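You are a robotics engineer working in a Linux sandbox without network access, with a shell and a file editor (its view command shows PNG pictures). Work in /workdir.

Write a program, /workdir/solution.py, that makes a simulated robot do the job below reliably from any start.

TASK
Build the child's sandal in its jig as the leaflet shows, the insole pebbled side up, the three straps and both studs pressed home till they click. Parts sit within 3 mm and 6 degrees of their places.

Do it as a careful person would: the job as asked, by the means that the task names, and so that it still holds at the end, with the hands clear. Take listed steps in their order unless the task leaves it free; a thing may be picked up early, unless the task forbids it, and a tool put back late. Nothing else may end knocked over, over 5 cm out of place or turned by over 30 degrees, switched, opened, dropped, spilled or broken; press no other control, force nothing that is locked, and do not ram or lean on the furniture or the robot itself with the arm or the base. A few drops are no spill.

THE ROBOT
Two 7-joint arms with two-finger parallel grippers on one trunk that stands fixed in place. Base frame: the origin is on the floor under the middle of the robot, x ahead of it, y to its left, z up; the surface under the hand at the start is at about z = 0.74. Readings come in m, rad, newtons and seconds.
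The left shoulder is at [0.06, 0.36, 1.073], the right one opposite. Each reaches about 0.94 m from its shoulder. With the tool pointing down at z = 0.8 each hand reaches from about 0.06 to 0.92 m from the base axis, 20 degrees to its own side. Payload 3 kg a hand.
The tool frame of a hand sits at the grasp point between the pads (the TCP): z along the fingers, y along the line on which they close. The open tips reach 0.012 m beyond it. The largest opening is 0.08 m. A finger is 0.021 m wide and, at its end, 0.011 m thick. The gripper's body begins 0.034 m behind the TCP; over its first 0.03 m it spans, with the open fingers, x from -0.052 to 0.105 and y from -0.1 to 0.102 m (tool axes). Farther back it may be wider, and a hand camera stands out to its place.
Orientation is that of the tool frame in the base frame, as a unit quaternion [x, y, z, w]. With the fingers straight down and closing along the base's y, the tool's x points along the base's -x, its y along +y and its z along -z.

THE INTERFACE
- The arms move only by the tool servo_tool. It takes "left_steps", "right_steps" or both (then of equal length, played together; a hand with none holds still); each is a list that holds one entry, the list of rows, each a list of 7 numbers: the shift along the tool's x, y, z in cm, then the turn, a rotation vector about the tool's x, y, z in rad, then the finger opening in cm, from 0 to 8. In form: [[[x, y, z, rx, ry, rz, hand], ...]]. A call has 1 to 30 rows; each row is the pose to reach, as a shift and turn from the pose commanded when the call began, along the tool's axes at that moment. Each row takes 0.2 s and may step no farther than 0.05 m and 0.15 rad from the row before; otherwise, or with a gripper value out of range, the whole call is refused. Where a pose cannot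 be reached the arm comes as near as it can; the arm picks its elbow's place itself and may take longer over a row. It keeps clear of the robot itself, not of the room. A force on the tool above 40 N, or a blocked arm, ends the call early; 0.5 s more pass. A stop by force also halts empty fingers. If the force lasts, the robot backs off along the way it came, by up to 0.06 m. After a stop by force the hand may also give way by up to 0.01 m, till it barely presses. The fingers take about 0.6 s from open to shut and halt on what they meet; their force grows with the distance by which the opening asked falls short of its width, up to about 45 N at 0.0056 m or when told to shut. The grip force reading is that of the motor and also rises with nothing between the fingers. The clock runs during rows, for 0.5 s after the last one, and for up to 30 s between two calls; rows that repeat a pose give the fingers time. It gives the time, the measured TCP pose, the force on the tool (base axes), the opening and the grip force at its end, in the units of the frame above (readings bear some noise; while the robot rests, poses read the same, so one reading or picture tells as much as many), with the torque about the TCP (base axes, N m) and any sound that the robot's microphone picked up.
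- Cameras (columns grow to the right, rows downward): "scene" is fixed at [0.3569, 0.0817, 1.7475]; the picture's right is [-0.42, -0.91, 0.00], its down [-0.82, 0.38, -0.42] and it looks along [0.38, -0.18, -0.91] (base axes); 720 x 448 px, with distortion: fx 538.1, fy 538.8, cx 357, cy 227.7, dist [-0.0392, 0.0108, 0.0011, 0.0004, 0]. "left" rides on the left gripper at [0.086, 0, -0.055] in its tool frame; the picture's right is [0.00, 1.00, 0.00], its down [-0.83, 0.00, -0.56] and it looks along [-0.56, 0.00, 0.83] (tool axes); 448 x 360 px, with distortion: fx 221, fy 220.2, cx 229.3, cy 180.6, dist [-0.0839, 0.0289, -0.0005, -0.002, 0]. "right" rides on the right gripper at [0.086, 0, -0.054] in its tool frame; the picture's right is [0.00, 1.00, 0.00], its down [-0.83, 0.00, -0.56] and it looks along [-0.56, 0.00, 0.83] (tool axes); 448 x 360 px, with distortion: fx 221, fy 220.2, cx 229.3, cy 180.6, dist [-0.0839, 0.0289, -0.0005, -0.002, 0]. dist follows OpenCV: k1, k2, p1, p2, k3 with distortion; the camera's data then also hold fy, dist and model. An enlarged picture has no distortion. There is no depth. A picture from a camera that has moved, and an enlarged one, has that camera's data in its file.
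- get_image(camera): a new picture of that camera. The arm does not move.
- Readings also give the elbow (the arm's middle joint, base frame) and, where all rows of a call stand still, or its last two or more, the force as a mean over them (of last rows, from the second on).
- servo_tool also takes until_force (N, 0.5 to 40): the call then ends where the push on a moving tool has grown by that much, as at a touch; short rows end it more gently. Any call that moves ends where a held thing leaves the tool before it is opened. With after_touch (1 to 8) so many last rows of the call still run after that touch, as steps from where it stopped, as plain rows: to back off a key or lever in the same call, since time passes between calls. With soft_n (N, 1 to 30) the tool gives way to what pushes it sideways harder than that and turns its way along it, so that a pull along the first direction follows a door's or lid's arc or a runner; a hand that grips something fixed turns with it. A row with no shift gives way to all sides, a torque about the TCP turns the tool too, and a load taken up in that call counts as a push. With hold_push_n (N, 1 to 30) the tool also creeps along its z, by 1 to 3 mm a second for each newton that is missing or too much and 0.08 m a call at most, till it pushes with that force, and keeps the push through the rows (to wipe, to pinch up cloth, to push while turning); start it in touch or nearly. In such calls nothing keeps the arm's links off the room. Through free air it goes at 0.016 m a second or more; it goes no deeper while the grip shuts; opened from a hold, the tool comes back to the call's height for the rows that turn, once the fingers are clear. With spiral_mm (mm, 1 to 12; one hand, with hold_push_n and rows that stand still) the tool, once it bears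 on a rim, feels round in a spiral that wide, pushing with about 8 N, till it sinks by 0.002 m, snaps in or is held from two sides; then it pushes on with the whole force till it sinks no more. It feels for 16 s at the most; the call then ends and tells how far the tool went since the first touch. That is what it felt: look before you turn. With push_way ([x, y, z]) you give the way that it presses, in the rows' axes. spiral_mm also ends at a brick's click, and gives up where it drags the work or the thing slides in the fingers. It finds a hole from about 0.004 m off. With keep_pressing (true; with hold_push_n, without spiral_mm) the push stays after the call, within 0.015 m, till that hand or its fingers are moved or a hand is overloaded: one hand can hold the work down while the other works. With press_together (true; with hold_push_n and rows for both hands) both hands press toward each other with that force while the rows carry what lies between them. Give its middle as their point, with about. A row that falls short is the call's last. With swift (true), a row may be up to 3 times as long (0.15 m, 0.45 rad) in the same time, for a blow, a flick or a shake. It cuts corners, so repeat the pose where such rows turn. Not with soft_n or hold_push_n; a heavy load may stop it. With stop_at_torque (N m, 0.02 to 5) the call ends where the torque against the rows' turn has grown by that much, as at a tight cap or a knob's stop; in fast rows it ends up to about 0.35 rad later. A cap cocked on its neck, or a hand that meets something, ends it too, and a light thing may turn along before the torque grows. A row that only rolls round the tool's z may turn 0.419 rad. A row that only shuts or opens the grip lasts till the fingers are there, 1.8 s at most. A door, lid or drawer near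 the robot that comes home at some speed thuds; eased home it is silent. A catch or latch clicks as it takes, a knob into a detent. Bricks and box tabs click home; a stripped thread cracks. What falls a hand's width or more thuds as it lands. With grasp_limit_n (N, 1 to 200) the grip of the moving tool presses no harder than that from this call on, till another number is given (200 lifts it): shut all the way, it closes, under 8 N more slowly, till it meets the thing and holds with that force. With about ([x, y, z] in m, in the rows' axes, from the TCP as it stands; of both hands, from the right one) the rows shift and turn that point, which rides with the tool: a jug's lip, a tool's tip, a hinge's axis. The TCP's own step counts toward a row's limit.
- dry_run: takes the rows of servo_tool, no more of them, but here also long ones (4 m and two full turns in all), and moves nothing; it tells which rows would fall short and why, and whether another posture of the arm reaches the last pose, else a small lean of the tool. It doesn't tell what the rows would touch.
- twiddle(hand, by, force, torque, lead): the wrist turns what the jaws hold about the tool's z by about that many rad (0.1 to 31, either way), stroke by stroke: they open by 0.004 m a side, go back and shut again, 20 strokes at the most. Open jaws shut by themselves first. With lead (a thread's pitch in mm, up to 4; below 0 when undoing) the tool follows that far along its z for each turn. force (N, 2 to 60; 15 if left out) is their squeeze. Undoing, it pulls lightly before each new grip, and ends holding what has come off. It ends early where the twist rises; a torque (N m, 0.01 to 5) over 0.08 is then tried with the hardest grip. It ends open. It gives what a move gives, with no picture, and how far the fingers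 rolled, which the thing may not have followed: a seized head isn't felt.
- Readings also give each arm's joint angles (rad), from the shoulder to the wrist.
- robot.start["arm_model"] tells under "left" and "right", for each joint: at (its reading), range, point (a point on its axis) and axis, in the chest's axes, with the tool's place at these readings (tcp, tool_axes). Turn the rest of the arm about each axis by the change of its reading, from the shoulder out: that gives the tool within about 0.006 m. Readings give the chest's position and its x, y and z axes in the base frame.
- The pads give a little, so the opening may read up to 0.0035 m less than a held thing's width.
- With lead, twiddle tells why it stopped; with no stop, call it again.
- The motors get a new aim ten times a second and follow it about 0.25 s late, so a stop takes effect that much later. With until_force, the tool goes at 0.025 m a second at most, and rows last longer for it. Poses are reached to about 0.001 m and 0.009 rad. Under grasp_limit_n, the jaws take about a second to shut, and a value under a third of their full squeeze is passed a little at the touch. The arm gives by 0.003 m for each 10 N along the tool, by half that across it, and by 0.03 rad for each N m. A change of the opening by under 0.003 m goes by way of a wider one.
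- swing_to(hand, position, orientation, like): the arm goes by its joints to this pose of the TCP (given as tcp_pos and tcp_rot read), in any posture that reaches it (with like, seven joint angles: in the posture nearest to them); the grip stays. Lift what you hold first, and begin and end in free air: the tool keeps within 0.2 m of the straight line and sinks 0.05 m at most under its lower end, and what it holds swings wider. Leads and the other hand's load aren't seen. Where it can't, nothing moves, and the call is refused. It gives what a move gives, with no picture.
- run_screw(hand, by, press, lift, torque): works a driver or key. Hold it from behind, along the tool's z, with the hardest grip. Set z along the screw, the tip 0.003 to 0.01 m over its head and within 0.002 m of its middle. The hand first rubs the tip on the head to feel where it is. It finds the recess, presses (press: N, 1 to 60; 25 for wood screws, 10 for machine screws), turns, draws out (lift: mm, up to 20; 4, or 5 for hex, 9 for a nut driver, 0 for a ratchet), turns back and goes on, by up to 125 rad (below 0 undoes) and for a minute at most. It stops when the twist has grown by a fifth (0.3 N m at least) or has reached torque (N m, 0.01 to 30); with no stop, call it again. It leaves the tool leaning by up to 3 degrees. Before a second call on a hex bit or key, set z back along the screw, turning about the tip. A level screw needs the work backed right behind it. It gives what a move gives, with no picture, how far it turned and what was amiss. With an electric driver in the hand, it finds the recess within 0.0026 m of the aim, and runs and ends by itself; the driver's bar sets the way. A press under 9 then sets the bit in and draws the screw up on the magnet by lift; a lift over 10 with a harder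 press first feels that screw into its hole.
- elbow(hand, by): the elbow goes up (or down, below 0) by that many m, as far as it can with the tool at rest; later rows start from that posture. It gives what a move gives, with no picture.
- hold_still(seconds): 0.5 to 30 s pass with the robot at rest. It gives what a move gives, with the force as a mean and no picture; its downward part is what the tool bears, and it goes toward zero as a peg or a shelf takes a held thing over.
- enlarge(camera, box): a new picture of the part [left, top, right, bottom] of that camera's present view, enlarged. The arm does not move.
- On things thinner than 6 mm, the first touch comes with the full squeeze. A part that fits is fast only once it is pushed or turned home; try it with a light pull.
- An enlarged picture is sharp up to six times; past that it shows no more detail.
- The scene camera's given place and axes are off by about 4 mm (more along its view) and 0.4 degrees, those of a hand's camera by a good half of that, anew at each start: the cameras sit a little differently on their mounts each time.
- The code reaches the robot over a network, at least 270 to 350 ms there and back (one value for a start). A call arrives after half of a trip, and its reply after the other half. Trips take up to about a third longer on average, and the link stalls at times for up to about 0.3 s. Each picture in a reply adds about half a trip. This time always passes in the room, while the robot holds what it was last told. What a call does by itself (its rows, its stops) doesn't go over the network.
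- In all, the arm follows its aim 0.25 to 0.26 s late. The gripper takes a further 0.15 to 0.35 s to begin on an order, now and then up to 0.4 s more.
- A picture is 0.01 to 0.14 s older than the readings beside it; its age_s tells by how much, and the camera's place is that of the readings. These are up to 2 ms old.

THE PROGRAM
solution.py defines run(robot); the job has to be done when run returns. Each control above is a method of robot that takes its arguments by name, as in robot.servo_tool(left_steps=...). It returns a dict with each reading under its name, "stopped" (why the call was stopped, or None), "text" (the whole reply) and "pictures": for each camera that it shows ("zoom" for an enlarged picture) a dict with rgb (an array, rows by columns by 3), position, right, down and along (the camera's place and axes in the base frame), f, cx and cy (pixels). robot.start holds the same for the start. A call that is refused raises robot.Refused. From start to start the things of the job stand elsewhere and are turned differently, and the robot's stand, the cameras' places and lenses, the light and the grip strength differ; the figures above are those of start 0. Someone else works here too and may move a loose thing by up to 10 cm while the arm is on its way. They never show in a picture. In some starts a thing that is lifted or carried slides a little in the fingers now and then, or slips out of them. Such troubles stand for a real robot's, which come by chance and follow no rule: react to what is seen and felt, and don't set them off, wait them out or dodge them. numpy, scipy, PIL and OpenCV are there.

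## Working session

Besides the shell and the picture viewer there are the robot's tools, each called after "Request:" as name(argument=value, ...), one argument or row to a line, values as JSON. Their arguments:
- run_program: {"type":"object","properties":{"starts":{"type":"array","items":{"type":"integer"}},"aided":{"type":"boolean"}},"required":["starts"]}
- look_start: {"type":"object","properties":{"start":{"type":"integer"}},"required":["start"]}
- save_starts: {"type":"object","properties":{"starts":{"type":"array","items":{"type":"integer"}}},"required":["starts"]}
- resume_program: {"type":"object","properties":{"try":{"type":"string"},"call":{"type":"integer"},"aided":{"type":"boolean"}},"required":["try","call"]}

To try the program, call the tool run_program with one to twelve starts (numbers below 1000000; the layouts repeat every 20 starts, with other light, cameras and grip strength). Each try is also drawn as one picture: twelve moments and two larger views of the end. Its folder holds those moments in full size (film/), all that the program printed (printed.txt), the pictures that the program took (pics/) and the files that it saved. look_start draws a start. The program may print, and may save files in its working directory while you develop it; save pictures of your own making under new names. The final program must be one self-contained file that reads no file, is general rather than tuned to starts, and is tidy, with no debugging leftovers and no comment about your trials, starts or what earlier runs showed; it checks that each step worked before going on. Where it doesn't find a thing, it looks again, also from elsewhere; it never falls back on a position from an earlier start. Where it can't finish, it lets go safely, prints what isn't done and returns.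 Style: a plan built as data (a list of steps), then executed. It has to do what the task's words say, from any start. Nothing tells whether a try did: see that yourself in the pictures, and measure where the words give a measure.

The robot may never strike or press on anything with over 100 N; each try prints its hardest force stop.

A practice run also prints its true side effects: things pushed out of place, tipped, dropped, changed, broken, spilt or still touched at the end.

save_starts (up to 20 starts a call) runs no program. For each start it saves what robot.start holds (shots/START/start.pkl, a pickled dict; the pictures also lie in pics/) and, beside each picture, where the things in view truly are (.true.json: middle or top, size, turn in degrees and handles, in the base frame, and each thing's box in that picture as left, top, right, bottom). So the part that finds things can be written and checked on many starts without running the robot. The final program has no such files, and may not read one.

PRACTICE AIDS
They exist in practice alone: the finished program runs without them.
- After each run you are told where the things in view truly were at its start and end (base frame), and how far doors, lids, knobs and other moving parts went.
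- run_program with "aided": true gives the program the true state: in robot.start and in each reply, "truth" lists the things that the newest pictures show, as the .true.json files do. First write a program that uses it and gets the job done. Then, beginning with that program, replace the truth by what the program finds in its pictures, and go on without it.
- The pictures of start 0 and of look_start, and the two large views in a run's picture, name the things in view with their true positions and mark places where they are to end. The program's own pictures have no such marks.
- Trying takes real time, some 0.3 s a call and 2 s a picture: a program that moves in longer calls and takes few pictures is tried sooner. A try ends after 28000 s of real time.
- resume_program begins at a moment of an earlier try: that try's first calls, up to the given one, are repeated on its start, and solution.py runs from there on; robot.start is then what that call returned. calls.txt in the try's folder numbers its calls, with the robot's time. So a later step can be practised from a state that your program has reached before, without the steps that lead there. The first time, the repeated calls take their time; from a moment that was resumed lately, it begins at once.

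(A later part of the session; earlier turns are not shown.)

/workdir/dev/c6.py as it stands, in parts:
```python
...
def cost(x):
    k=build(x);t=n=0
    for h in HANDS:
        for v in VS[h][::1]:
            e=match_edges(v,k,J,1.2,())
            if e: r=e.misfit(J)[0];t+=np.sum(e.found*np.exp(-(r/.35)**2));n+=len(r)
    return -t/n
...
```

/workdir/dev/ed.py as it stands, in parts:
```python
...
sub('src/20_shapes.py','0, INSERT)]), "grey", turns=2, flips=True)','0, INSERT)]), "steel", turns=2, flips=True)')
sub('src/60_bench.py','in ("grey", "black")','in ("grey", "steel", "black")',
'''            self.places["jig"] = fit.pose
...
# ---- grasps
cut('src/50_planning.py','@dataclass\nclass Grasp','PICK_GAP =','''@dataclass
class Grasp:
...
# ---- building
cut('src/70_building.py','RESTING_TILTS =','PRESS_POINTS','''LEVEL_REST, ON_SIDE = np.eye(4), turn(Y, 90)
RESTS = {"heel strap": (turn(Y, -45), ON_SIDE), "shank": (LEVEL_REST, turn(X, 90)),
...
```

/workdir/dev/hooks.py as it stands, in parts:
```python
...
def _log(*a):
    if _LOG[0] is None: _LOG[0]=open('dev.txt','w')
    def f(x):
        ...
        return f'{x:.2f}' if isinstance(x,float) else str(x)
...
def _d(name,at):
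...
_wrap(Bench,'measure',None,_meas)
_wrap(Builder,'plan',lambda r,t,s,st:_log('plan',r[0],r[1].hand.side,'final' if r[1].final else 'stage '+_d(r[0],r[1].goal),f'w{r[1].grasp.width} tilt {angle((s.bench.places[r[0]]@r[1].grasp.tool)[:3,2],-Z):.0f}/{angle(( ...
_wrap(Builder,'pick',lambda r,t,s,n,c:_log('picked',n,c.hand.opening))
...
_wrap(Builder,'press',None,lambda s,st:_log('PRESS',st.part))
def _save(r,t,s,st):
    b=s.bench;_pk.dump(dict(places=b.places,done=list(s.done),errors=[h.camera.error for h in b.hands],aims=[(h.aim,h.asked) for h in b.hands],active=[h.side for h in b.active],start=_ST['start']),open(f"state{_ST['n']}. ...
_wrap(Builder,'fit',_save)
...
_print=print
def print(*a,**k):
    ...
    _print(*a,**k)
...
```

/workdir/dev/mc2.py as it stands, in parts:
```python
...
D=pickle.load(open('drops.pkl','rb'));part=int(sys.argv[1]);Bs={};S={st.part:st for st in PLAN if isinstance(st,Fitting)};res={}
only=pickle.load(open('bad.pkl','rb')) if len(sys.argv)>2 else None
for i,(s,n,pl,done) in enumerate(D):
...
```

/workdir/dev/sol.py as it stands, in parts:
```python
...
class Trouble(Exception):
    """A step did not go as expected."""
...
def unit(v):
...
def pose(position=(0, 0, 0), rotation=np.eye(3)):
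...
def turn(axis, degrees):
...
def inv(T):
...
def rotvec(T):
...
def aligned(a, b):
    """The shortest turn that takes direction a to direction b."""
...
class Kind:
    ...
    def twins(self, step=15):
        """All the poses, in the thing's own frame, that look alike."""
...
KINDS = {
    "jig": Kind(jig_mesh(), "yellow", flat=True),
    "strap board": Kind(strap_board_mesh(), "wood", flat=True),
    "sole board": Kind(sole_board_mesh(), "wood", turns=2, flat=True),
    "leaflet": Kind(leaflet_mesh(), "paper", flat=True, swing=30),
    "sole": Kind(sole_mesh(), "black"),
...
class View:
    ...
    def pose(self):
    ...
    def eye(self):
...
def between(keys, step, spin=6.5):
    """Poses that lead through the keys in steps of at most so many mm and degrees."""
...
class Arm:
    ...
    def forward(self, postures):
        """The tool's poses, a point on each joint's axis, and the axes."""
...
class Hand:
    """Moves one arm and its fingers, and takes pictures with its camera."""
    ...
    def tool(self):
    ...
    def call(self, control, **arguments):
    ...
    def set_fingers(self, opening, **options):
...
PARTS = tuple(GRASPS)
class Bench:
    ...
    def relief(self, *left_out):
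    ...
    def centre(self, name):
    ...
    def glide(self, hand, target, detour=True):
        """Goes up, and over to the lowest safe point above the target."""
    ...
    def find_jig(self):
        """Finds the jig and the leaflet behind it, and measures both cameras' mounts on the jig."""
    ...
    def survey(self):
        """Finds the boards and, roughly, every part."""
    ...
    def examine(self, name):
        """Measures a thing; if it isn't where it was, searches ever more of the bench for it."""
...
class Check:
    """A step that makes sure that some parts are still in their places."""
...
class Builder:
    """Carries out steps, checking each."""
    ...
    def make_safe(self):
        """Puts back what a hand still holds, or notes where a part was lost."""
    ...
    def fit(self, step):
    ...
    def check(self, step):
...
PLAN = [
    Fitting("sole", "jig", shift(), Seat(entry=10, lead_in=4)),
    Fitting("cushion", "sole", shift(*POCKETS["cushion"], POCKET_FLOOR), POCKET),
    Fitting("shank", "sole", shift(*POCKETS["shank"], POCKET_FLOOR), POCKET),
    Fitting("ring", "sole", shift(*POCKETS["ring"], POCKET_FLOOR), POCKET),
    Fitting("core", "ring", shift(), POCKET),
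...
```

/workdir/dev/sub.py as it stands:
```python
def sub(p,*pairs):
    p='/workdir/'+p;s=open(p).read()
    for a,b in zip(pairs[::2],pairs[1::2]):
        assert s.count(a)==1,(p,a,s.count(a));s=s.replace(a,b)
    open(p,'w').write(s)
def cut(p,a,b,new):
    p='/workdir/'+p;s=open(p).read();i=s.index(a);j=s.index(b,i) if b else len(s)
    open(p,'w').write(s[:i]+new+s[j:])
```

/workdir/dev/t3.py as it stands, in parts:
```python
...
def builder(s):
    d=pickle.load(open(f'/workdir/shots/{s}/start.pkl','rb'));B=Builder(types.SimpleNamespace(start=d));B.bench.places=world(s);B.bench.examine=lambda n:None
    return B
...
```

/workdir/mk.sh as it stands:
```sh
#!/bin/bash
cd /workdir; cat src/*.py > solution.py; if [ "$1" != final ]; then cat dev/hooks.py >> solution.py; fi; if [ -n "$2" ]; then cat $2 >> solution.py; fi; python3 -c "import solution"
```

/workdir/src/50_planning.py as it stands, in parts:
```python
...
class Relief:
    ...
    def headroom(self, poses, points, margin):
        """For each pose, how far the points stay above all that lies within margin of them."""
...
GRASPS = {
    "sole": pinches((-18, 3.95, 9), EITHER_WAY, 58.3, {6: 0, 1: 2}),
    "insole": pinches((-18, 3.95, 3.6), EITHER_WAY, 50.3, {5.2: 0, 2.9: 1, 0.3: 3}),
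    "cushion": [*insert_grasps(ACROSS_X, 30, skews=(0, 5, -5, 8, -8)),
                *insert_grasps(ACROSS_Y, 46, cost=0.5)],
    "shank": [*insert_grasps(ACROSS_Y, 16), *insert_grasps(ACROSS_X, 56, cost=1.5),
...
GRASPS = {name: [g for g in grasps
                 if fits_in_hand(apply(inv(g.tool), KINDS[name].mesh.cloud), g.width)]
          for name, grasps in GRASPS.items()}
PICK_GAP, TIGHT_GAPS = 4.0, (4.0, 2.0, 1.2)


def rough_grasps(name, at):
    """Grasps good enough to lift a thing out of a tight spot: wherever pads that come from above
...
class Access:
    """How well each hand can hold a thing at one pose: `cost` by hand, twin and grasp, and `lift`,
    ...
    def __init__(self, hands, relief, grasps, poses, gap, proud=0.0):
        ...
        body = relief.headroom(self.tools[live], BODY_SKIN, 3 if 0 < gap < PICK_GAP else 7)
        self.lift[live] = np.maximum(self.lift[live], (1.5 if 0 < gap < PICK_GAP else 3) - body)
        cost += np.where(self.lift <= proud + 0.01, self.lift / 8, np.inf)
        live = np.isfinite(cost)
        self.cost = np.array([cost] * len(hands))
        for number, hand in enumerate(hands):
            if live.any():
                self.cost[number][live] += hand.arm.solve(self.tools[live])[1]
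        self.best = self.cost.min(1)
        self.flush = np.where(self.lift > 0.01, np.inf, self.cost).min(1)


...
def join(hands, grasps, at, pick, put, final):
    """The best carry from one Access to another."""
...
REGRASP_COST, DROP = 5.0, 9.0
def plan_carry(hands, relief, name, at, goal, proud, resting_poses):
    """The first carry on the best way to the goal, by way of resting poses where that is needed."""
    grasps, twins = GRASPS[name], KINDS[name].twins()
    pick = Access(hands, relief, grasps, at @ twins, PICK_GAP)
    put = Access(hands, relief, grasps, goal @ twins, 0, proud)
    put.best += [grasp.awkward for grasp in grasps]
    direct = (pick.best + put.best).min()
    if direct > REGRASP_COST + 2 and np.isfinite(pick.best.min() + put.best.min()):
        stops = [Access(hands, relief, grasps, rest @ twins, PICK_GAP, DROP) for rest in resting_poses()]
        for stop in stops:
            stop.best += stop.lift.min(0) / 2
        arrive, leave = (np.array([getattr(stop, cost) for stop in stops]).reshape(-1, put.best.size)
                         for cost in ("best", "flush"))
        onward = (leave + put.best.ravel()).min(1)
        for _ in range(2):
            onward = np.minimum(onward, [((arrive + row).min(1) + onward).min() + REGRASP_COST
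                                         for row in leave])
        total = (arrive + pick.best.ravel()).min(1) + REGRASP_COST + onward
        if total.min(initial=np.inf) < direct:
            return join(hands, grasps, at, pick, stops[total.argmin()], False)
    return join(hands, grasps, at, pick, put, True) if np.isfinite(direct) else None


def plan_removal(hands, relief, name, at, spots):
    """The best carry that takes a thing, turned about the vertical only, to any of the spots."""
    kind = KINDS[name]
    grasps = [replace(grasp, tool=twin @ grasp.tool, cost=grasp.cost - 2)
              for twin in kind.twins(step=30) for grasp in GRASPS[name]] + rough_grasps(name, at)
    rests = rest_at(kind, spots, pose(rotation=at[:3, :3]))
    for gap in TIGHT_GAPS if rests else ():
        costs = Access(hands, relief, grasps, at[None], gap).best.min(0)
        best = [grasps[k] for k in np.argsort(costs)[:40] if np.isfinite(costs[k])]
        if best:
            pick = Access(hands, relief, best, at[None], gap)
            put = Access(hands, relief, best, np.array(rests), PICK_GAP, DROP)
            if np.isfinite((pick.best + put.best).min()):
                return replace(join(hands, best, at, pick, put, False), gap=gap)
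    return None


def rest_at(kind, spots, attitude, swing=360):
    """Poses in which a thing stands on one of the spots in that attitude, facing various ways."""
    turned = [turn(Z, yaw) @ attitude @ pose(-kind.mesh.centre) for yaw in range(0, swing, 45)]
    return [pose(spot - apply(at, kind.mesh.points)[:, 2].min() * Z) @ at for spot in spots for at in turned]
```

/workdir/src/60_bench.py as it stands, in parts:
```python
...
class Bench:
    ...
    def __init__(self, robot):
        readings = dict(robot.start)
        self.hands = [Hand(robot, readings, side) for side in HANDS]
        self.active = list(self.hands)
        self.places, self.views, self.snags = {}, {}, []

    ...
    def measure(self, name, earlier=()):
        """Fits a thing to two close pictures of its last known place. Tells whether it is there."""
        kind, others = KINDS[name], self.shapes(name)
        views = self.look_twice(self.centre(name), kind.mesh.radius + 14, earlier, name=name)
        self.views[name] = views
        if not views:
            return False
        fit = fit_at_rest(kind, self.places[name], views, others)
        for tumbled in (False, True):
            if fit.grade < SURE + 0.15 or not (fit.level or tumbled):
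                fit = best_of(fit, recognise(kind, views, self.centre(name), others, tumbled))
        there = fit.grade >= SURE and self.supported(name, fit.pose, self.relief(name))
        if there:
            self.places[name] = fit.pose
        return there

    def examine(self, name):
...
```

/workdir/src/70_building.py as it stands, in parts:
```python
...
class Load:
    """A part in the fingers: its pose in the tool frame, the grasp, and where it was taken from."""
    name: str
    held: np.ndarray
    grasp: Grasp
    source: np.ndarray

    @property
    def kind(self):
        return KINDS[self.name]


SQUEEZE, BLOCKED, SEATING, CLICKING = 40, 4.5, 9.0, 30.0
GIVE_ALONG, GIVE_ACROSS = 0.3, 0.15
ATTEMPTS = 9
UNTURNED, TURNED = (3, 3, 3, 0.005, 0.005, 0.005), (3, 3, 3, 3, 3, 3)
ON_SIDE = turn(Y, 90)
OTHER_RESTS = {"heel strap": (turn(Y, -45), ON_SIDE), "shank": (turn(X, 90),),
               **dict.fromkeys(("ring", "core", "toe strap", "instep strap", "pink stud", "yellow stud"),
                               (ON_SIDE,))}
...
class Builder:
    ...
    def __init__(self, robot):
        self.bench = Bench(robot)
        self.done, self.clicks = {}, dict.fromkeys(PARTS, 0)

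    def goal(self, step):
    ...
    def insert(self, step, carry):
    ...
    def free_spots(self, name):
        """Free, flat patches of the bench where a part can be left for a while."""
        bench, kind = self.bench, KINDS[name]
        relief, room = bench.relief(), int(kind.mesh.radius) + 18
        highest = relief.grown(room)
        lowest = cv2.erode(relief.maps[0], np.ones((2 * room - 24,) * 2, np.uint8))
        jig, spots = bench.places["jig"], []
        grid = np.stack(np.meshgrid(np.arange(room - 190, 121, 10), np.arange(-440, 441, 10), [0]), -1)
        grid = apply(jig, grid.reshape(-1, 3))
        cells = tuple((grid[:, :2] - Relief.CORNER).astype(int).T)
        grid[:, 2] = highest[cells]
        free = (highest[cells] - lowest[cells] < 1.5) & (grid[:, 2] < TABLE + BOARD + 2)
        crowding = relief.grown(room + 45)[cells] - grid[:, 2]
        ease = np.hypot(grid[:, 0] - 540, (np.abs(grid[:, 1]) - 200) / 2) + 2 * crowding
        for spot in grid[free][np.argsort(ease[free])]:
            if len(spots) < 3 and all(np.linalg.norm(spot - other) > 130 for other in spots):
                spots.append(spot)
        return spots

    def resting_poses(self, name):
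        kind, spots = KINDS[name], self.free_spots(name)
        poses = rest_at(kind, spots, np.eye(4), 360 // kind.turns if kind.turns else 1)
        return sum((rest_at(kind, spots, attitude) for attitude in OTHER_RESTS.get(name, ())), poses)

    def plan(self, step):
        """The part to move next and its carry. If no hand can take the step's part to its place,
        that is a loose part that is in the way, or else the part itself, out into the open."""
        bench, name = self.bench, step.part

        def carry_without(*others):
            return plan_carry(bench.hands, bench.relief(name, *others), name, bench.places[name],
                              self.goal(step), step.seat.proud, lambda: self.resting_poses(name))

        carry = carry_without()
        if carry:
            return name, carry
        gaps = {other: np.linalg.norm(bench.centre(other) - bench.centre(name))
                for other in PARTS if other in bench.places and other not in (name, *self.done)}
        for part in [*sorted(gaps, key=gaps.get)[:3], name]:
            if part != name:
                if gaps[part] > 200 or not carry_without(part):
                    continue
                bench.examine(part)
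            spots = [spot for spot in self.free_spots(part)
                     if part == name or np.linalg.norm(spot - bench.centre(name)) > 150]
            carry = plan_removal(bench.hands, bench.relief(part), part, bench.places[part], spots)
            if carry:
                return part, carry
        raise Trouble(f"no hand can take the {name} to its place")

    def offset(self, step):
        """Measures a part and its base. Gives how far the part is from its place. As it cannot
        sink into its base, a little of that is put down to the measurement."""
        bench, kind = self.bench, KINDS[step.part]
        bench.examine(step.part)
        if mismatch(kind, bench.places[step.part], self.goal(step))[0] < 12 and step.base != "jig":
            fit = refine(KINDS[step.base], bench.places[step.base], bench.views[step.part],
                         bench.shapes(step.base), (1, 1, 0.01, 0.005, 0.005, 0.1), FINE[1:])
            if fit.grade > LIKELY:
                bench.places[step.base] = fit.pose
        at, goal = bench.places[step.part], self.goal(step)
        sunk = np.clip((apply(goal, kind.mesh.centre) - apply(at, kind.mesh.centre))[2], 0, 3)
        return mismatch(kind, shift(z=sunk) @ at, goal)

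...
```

```bash
cd /workdir; python - <<'E'
import sys;sys.path.insert(0,'dev')
from sub import *
P='src/50_planning.py'
cut(P,'def rest_at(',None,'''def rest_at(kind, relief, spots, attitude, swing=360):
    """Poses in which a thing stands on one of the spots in that attitude, facing various ways."""
    poses = np.array([pose(spot) @ turn(Z, yaw) @ attitude @ pose(-kind.mesh.centre)
                      for spot in spots for yaw in range(0, swing, 45)]).reshape(-1, 4, 4)
    poses[:, 2, 3] -= relief.headroom(poses, np.vstack([kind.mesh.points, kind.mesh.cloud]), 0)
    return list(poses)
''')
sub(P,"rests = rest_at(kind, spots, pose(rotation=at[:3, :3]))","rests = rest_at(kind, relief, spots, pose(rotation=at[:3, :3]), 45 if name in LONG_PARTS else 360)",
"PICK_GAP, TIGHT_GAPS = 4.0, (4.0, 2.0, 1.2)",'PICK_GAP, TIGHT_GAPS = 4.0, (4.0, 2.0, 1.2)\nLONG_PARTS = ("sole", "insole")')
B='src/70_building.py'
sub(B,'''        """Free, flat patches of the bench where a part can be left for a while."""
        bench, kind = self.bench, KINDS[name]
''','''        """Free, flat patches of the bench, some for each hand, where a part can be left for a
        while. The long parts have room only where they lay at first."""
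        bench, kind = self.bench, KINDS[name]
        if name in LONG_PARTS:
            return [self.first_seen[name]]
''','''            if len(spots) < 3 and all(np.linalg.norm(spot - other) > 130 for other in spots):
''','''            beside = [other for other in spots if other[1] * spot[1] > 0]
            if len(beside) < 2 and all(np.linalg.norm(spot - other) > 130 for other in beside):
''','''        kind, spots = KINDS[name], self.free_spots(name)
        poses = rest_at(kind, spots, np.eye(4), 360 // kind.turns if kind.turns else 1)
        return sum((rest_at(kind, spots, attitude) for attitude in OTHER_RESTS.get(name, ())), poses)
''','''        kind, relief, spots = KINDS[name], self.bench.relief(name), self.free_spots(name)
        swing = 360 // kind.turns if kind.turns and name not in LONG_PARTS else 45
        return sum((rest_at(kind, relief, spots, attitude) for attitude in OTHER_RESTS.get(name, ())),
                   rest_at(kind, relief, spots, np.eye(4), swing))
''','''        self.done, self.clicks = {}, dict.fromkeys(PARTS, 0)
''','''        self.done, self.clicks, self.first_seen = {}, dict.fromkeys(PARTS, 0), {}
''','''        bench.examine(step.part)
''','''        bench.examine(step.part)
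        self.first_seen.setdefault(step.part, bench.centre(step.part))
''')
sub('dev/t3.py',"B.bench.examine=lambda n:None","B.bench.examine=lambda n:None;B.first_seen={n:B.bench.centre(n) for n in LONG_PARTS}")
E
export OMP_NUM_THREADS=1 OPENBLAS_NUM_THREADS=1; ./mk.sh; cd dev;  (timeout 6000 python mc2.py 0 b > mc0.txt 2>&1 &  timeout 6000 python mc2.py 1 b > mc1.txt 2>&1; wait) ; echo done
```

```text
Still running in the background as job /tmp/bash_jobs.1000/d562910ca54c (pid 6399).
```

```bash
cd /workdir; cat > dev/x_drop.py <<'E'

_rng=[None];_dropped=set();_swing=Hand.swing
def _dswing(s,target,posture):
    if s.load and s.load.name not in _dropped and np.linalg.norm((target-s.aim)[:2,3])>60:
        _dropped.add(s.load.name);t=_rng[0].uniform(.15,.9)
        path=s.arm.forward(np.linspace(s.posture,posture,30))[0];path=between([s.aim,*path[3::3][:-1],target],1e9,1e9)
        path=between([s.aim,*path],38,8);k=max(1,int(t*len(path)));p=path[:k+2];rel=inv(s.aim)@p
        rows=np.c_[rel[:,:3,3]/10,rotvec(rel),np.where(np.arange(len(p))>=k-1,min(8,s.opening/10+.6),0)]
        if len(rows)<=30 and np.linalg.norm(rows[:,3:6],axis=1).max()<2.5:
            s.call('servo_tool',**{s.side+'_steps':[rows.tolist()]});s.aim=p[-1];s.set_fingers(0)
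            _log('DROPPED',s.load.name,p[min(k,len(p)-1)][:3,3]);_swing(s,target,posture)
            raise Trouble('dev drop')
    return _swing(s,target,posture)
Hand.swing=_dswing
def _run(robot):
    _rng[0]=np.random.default_rng(int(1e4*abs(robot.start['left_tcp_pos'][0]))+SEED)
    builder=Builder(robot);bench=builder.bench;bench.find_jig();bench.survey()
    for step in PLAN:
        try:
            if isinstance(step,Fitting):
                if step.base in builder.done or step.base=='jig': builder.fit(step)
            else: builder.check(Check(tuple(p for p in step.parts if p in builder.done)))
        except (Trouble,RuntimeError) as t:
            _log('GAVE UP',getattr(step,'part',''),t);_ST['p']=[];builder.make_safe()
    for hand in bench.active: bench.glide(hand,hand.park)
    _print('done:',list(builder.done))
SEED=0
E
grep -n -B8 -A3 'slid too far' runs/021_start1{0,3}/dev.txt | cut -c20-190 | grep -v -E 'sight|offset|measure'
```

```text
v.txt-153-[342 726s] DONE insole
v.txt-155-[347 739s] plan toe strap right final w21.0 tilt 16/16 6.34
v.txt-156-[354 763s] picked toe strap 20.20
v.txt-157-[359 773s] hold 0.58 0.85 1.29
v.txt-158-[359 773s] load shift [-0.1,0.4,-0.1] rot [0.8,-0.1,-1.] open 20.20
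v.txt:159:[359 773s] PRINT toe strap: the toe strap has slid too far in the fingers; looking again.
v.txt-161-[374 808s] plan toe strap right final w21.0 tilt 16/16 6.85
v.txt-162-[381 832s] picked toe strap 20.40

v.txt-60-[149 314s] DONE shank
v.txt-62-[153 323s] plan ring left final w31.1 tilt 0/0 1.13
v.txt-63-[161 345s] picked ring 30.00
v.txt-64-[165 350s] hold 0.41 0.81 7.44
v.txt-65-[165 350s] load shift [-0.1,-1.1,-1.2] rot [7.4,0.4,0.1] open 30.00
v.txt:66:[165 350s] PRINT ring: the ring has slid too far in the fingers; looking again.
v.txt-67-[169 362s] felt 3.50 at [0.3,-0.3,1.4] [-0.4,-0.2,0.6]
v.txt-69-[178 376s] plan ring left final w31.1 tilt 1/0 1.18
```

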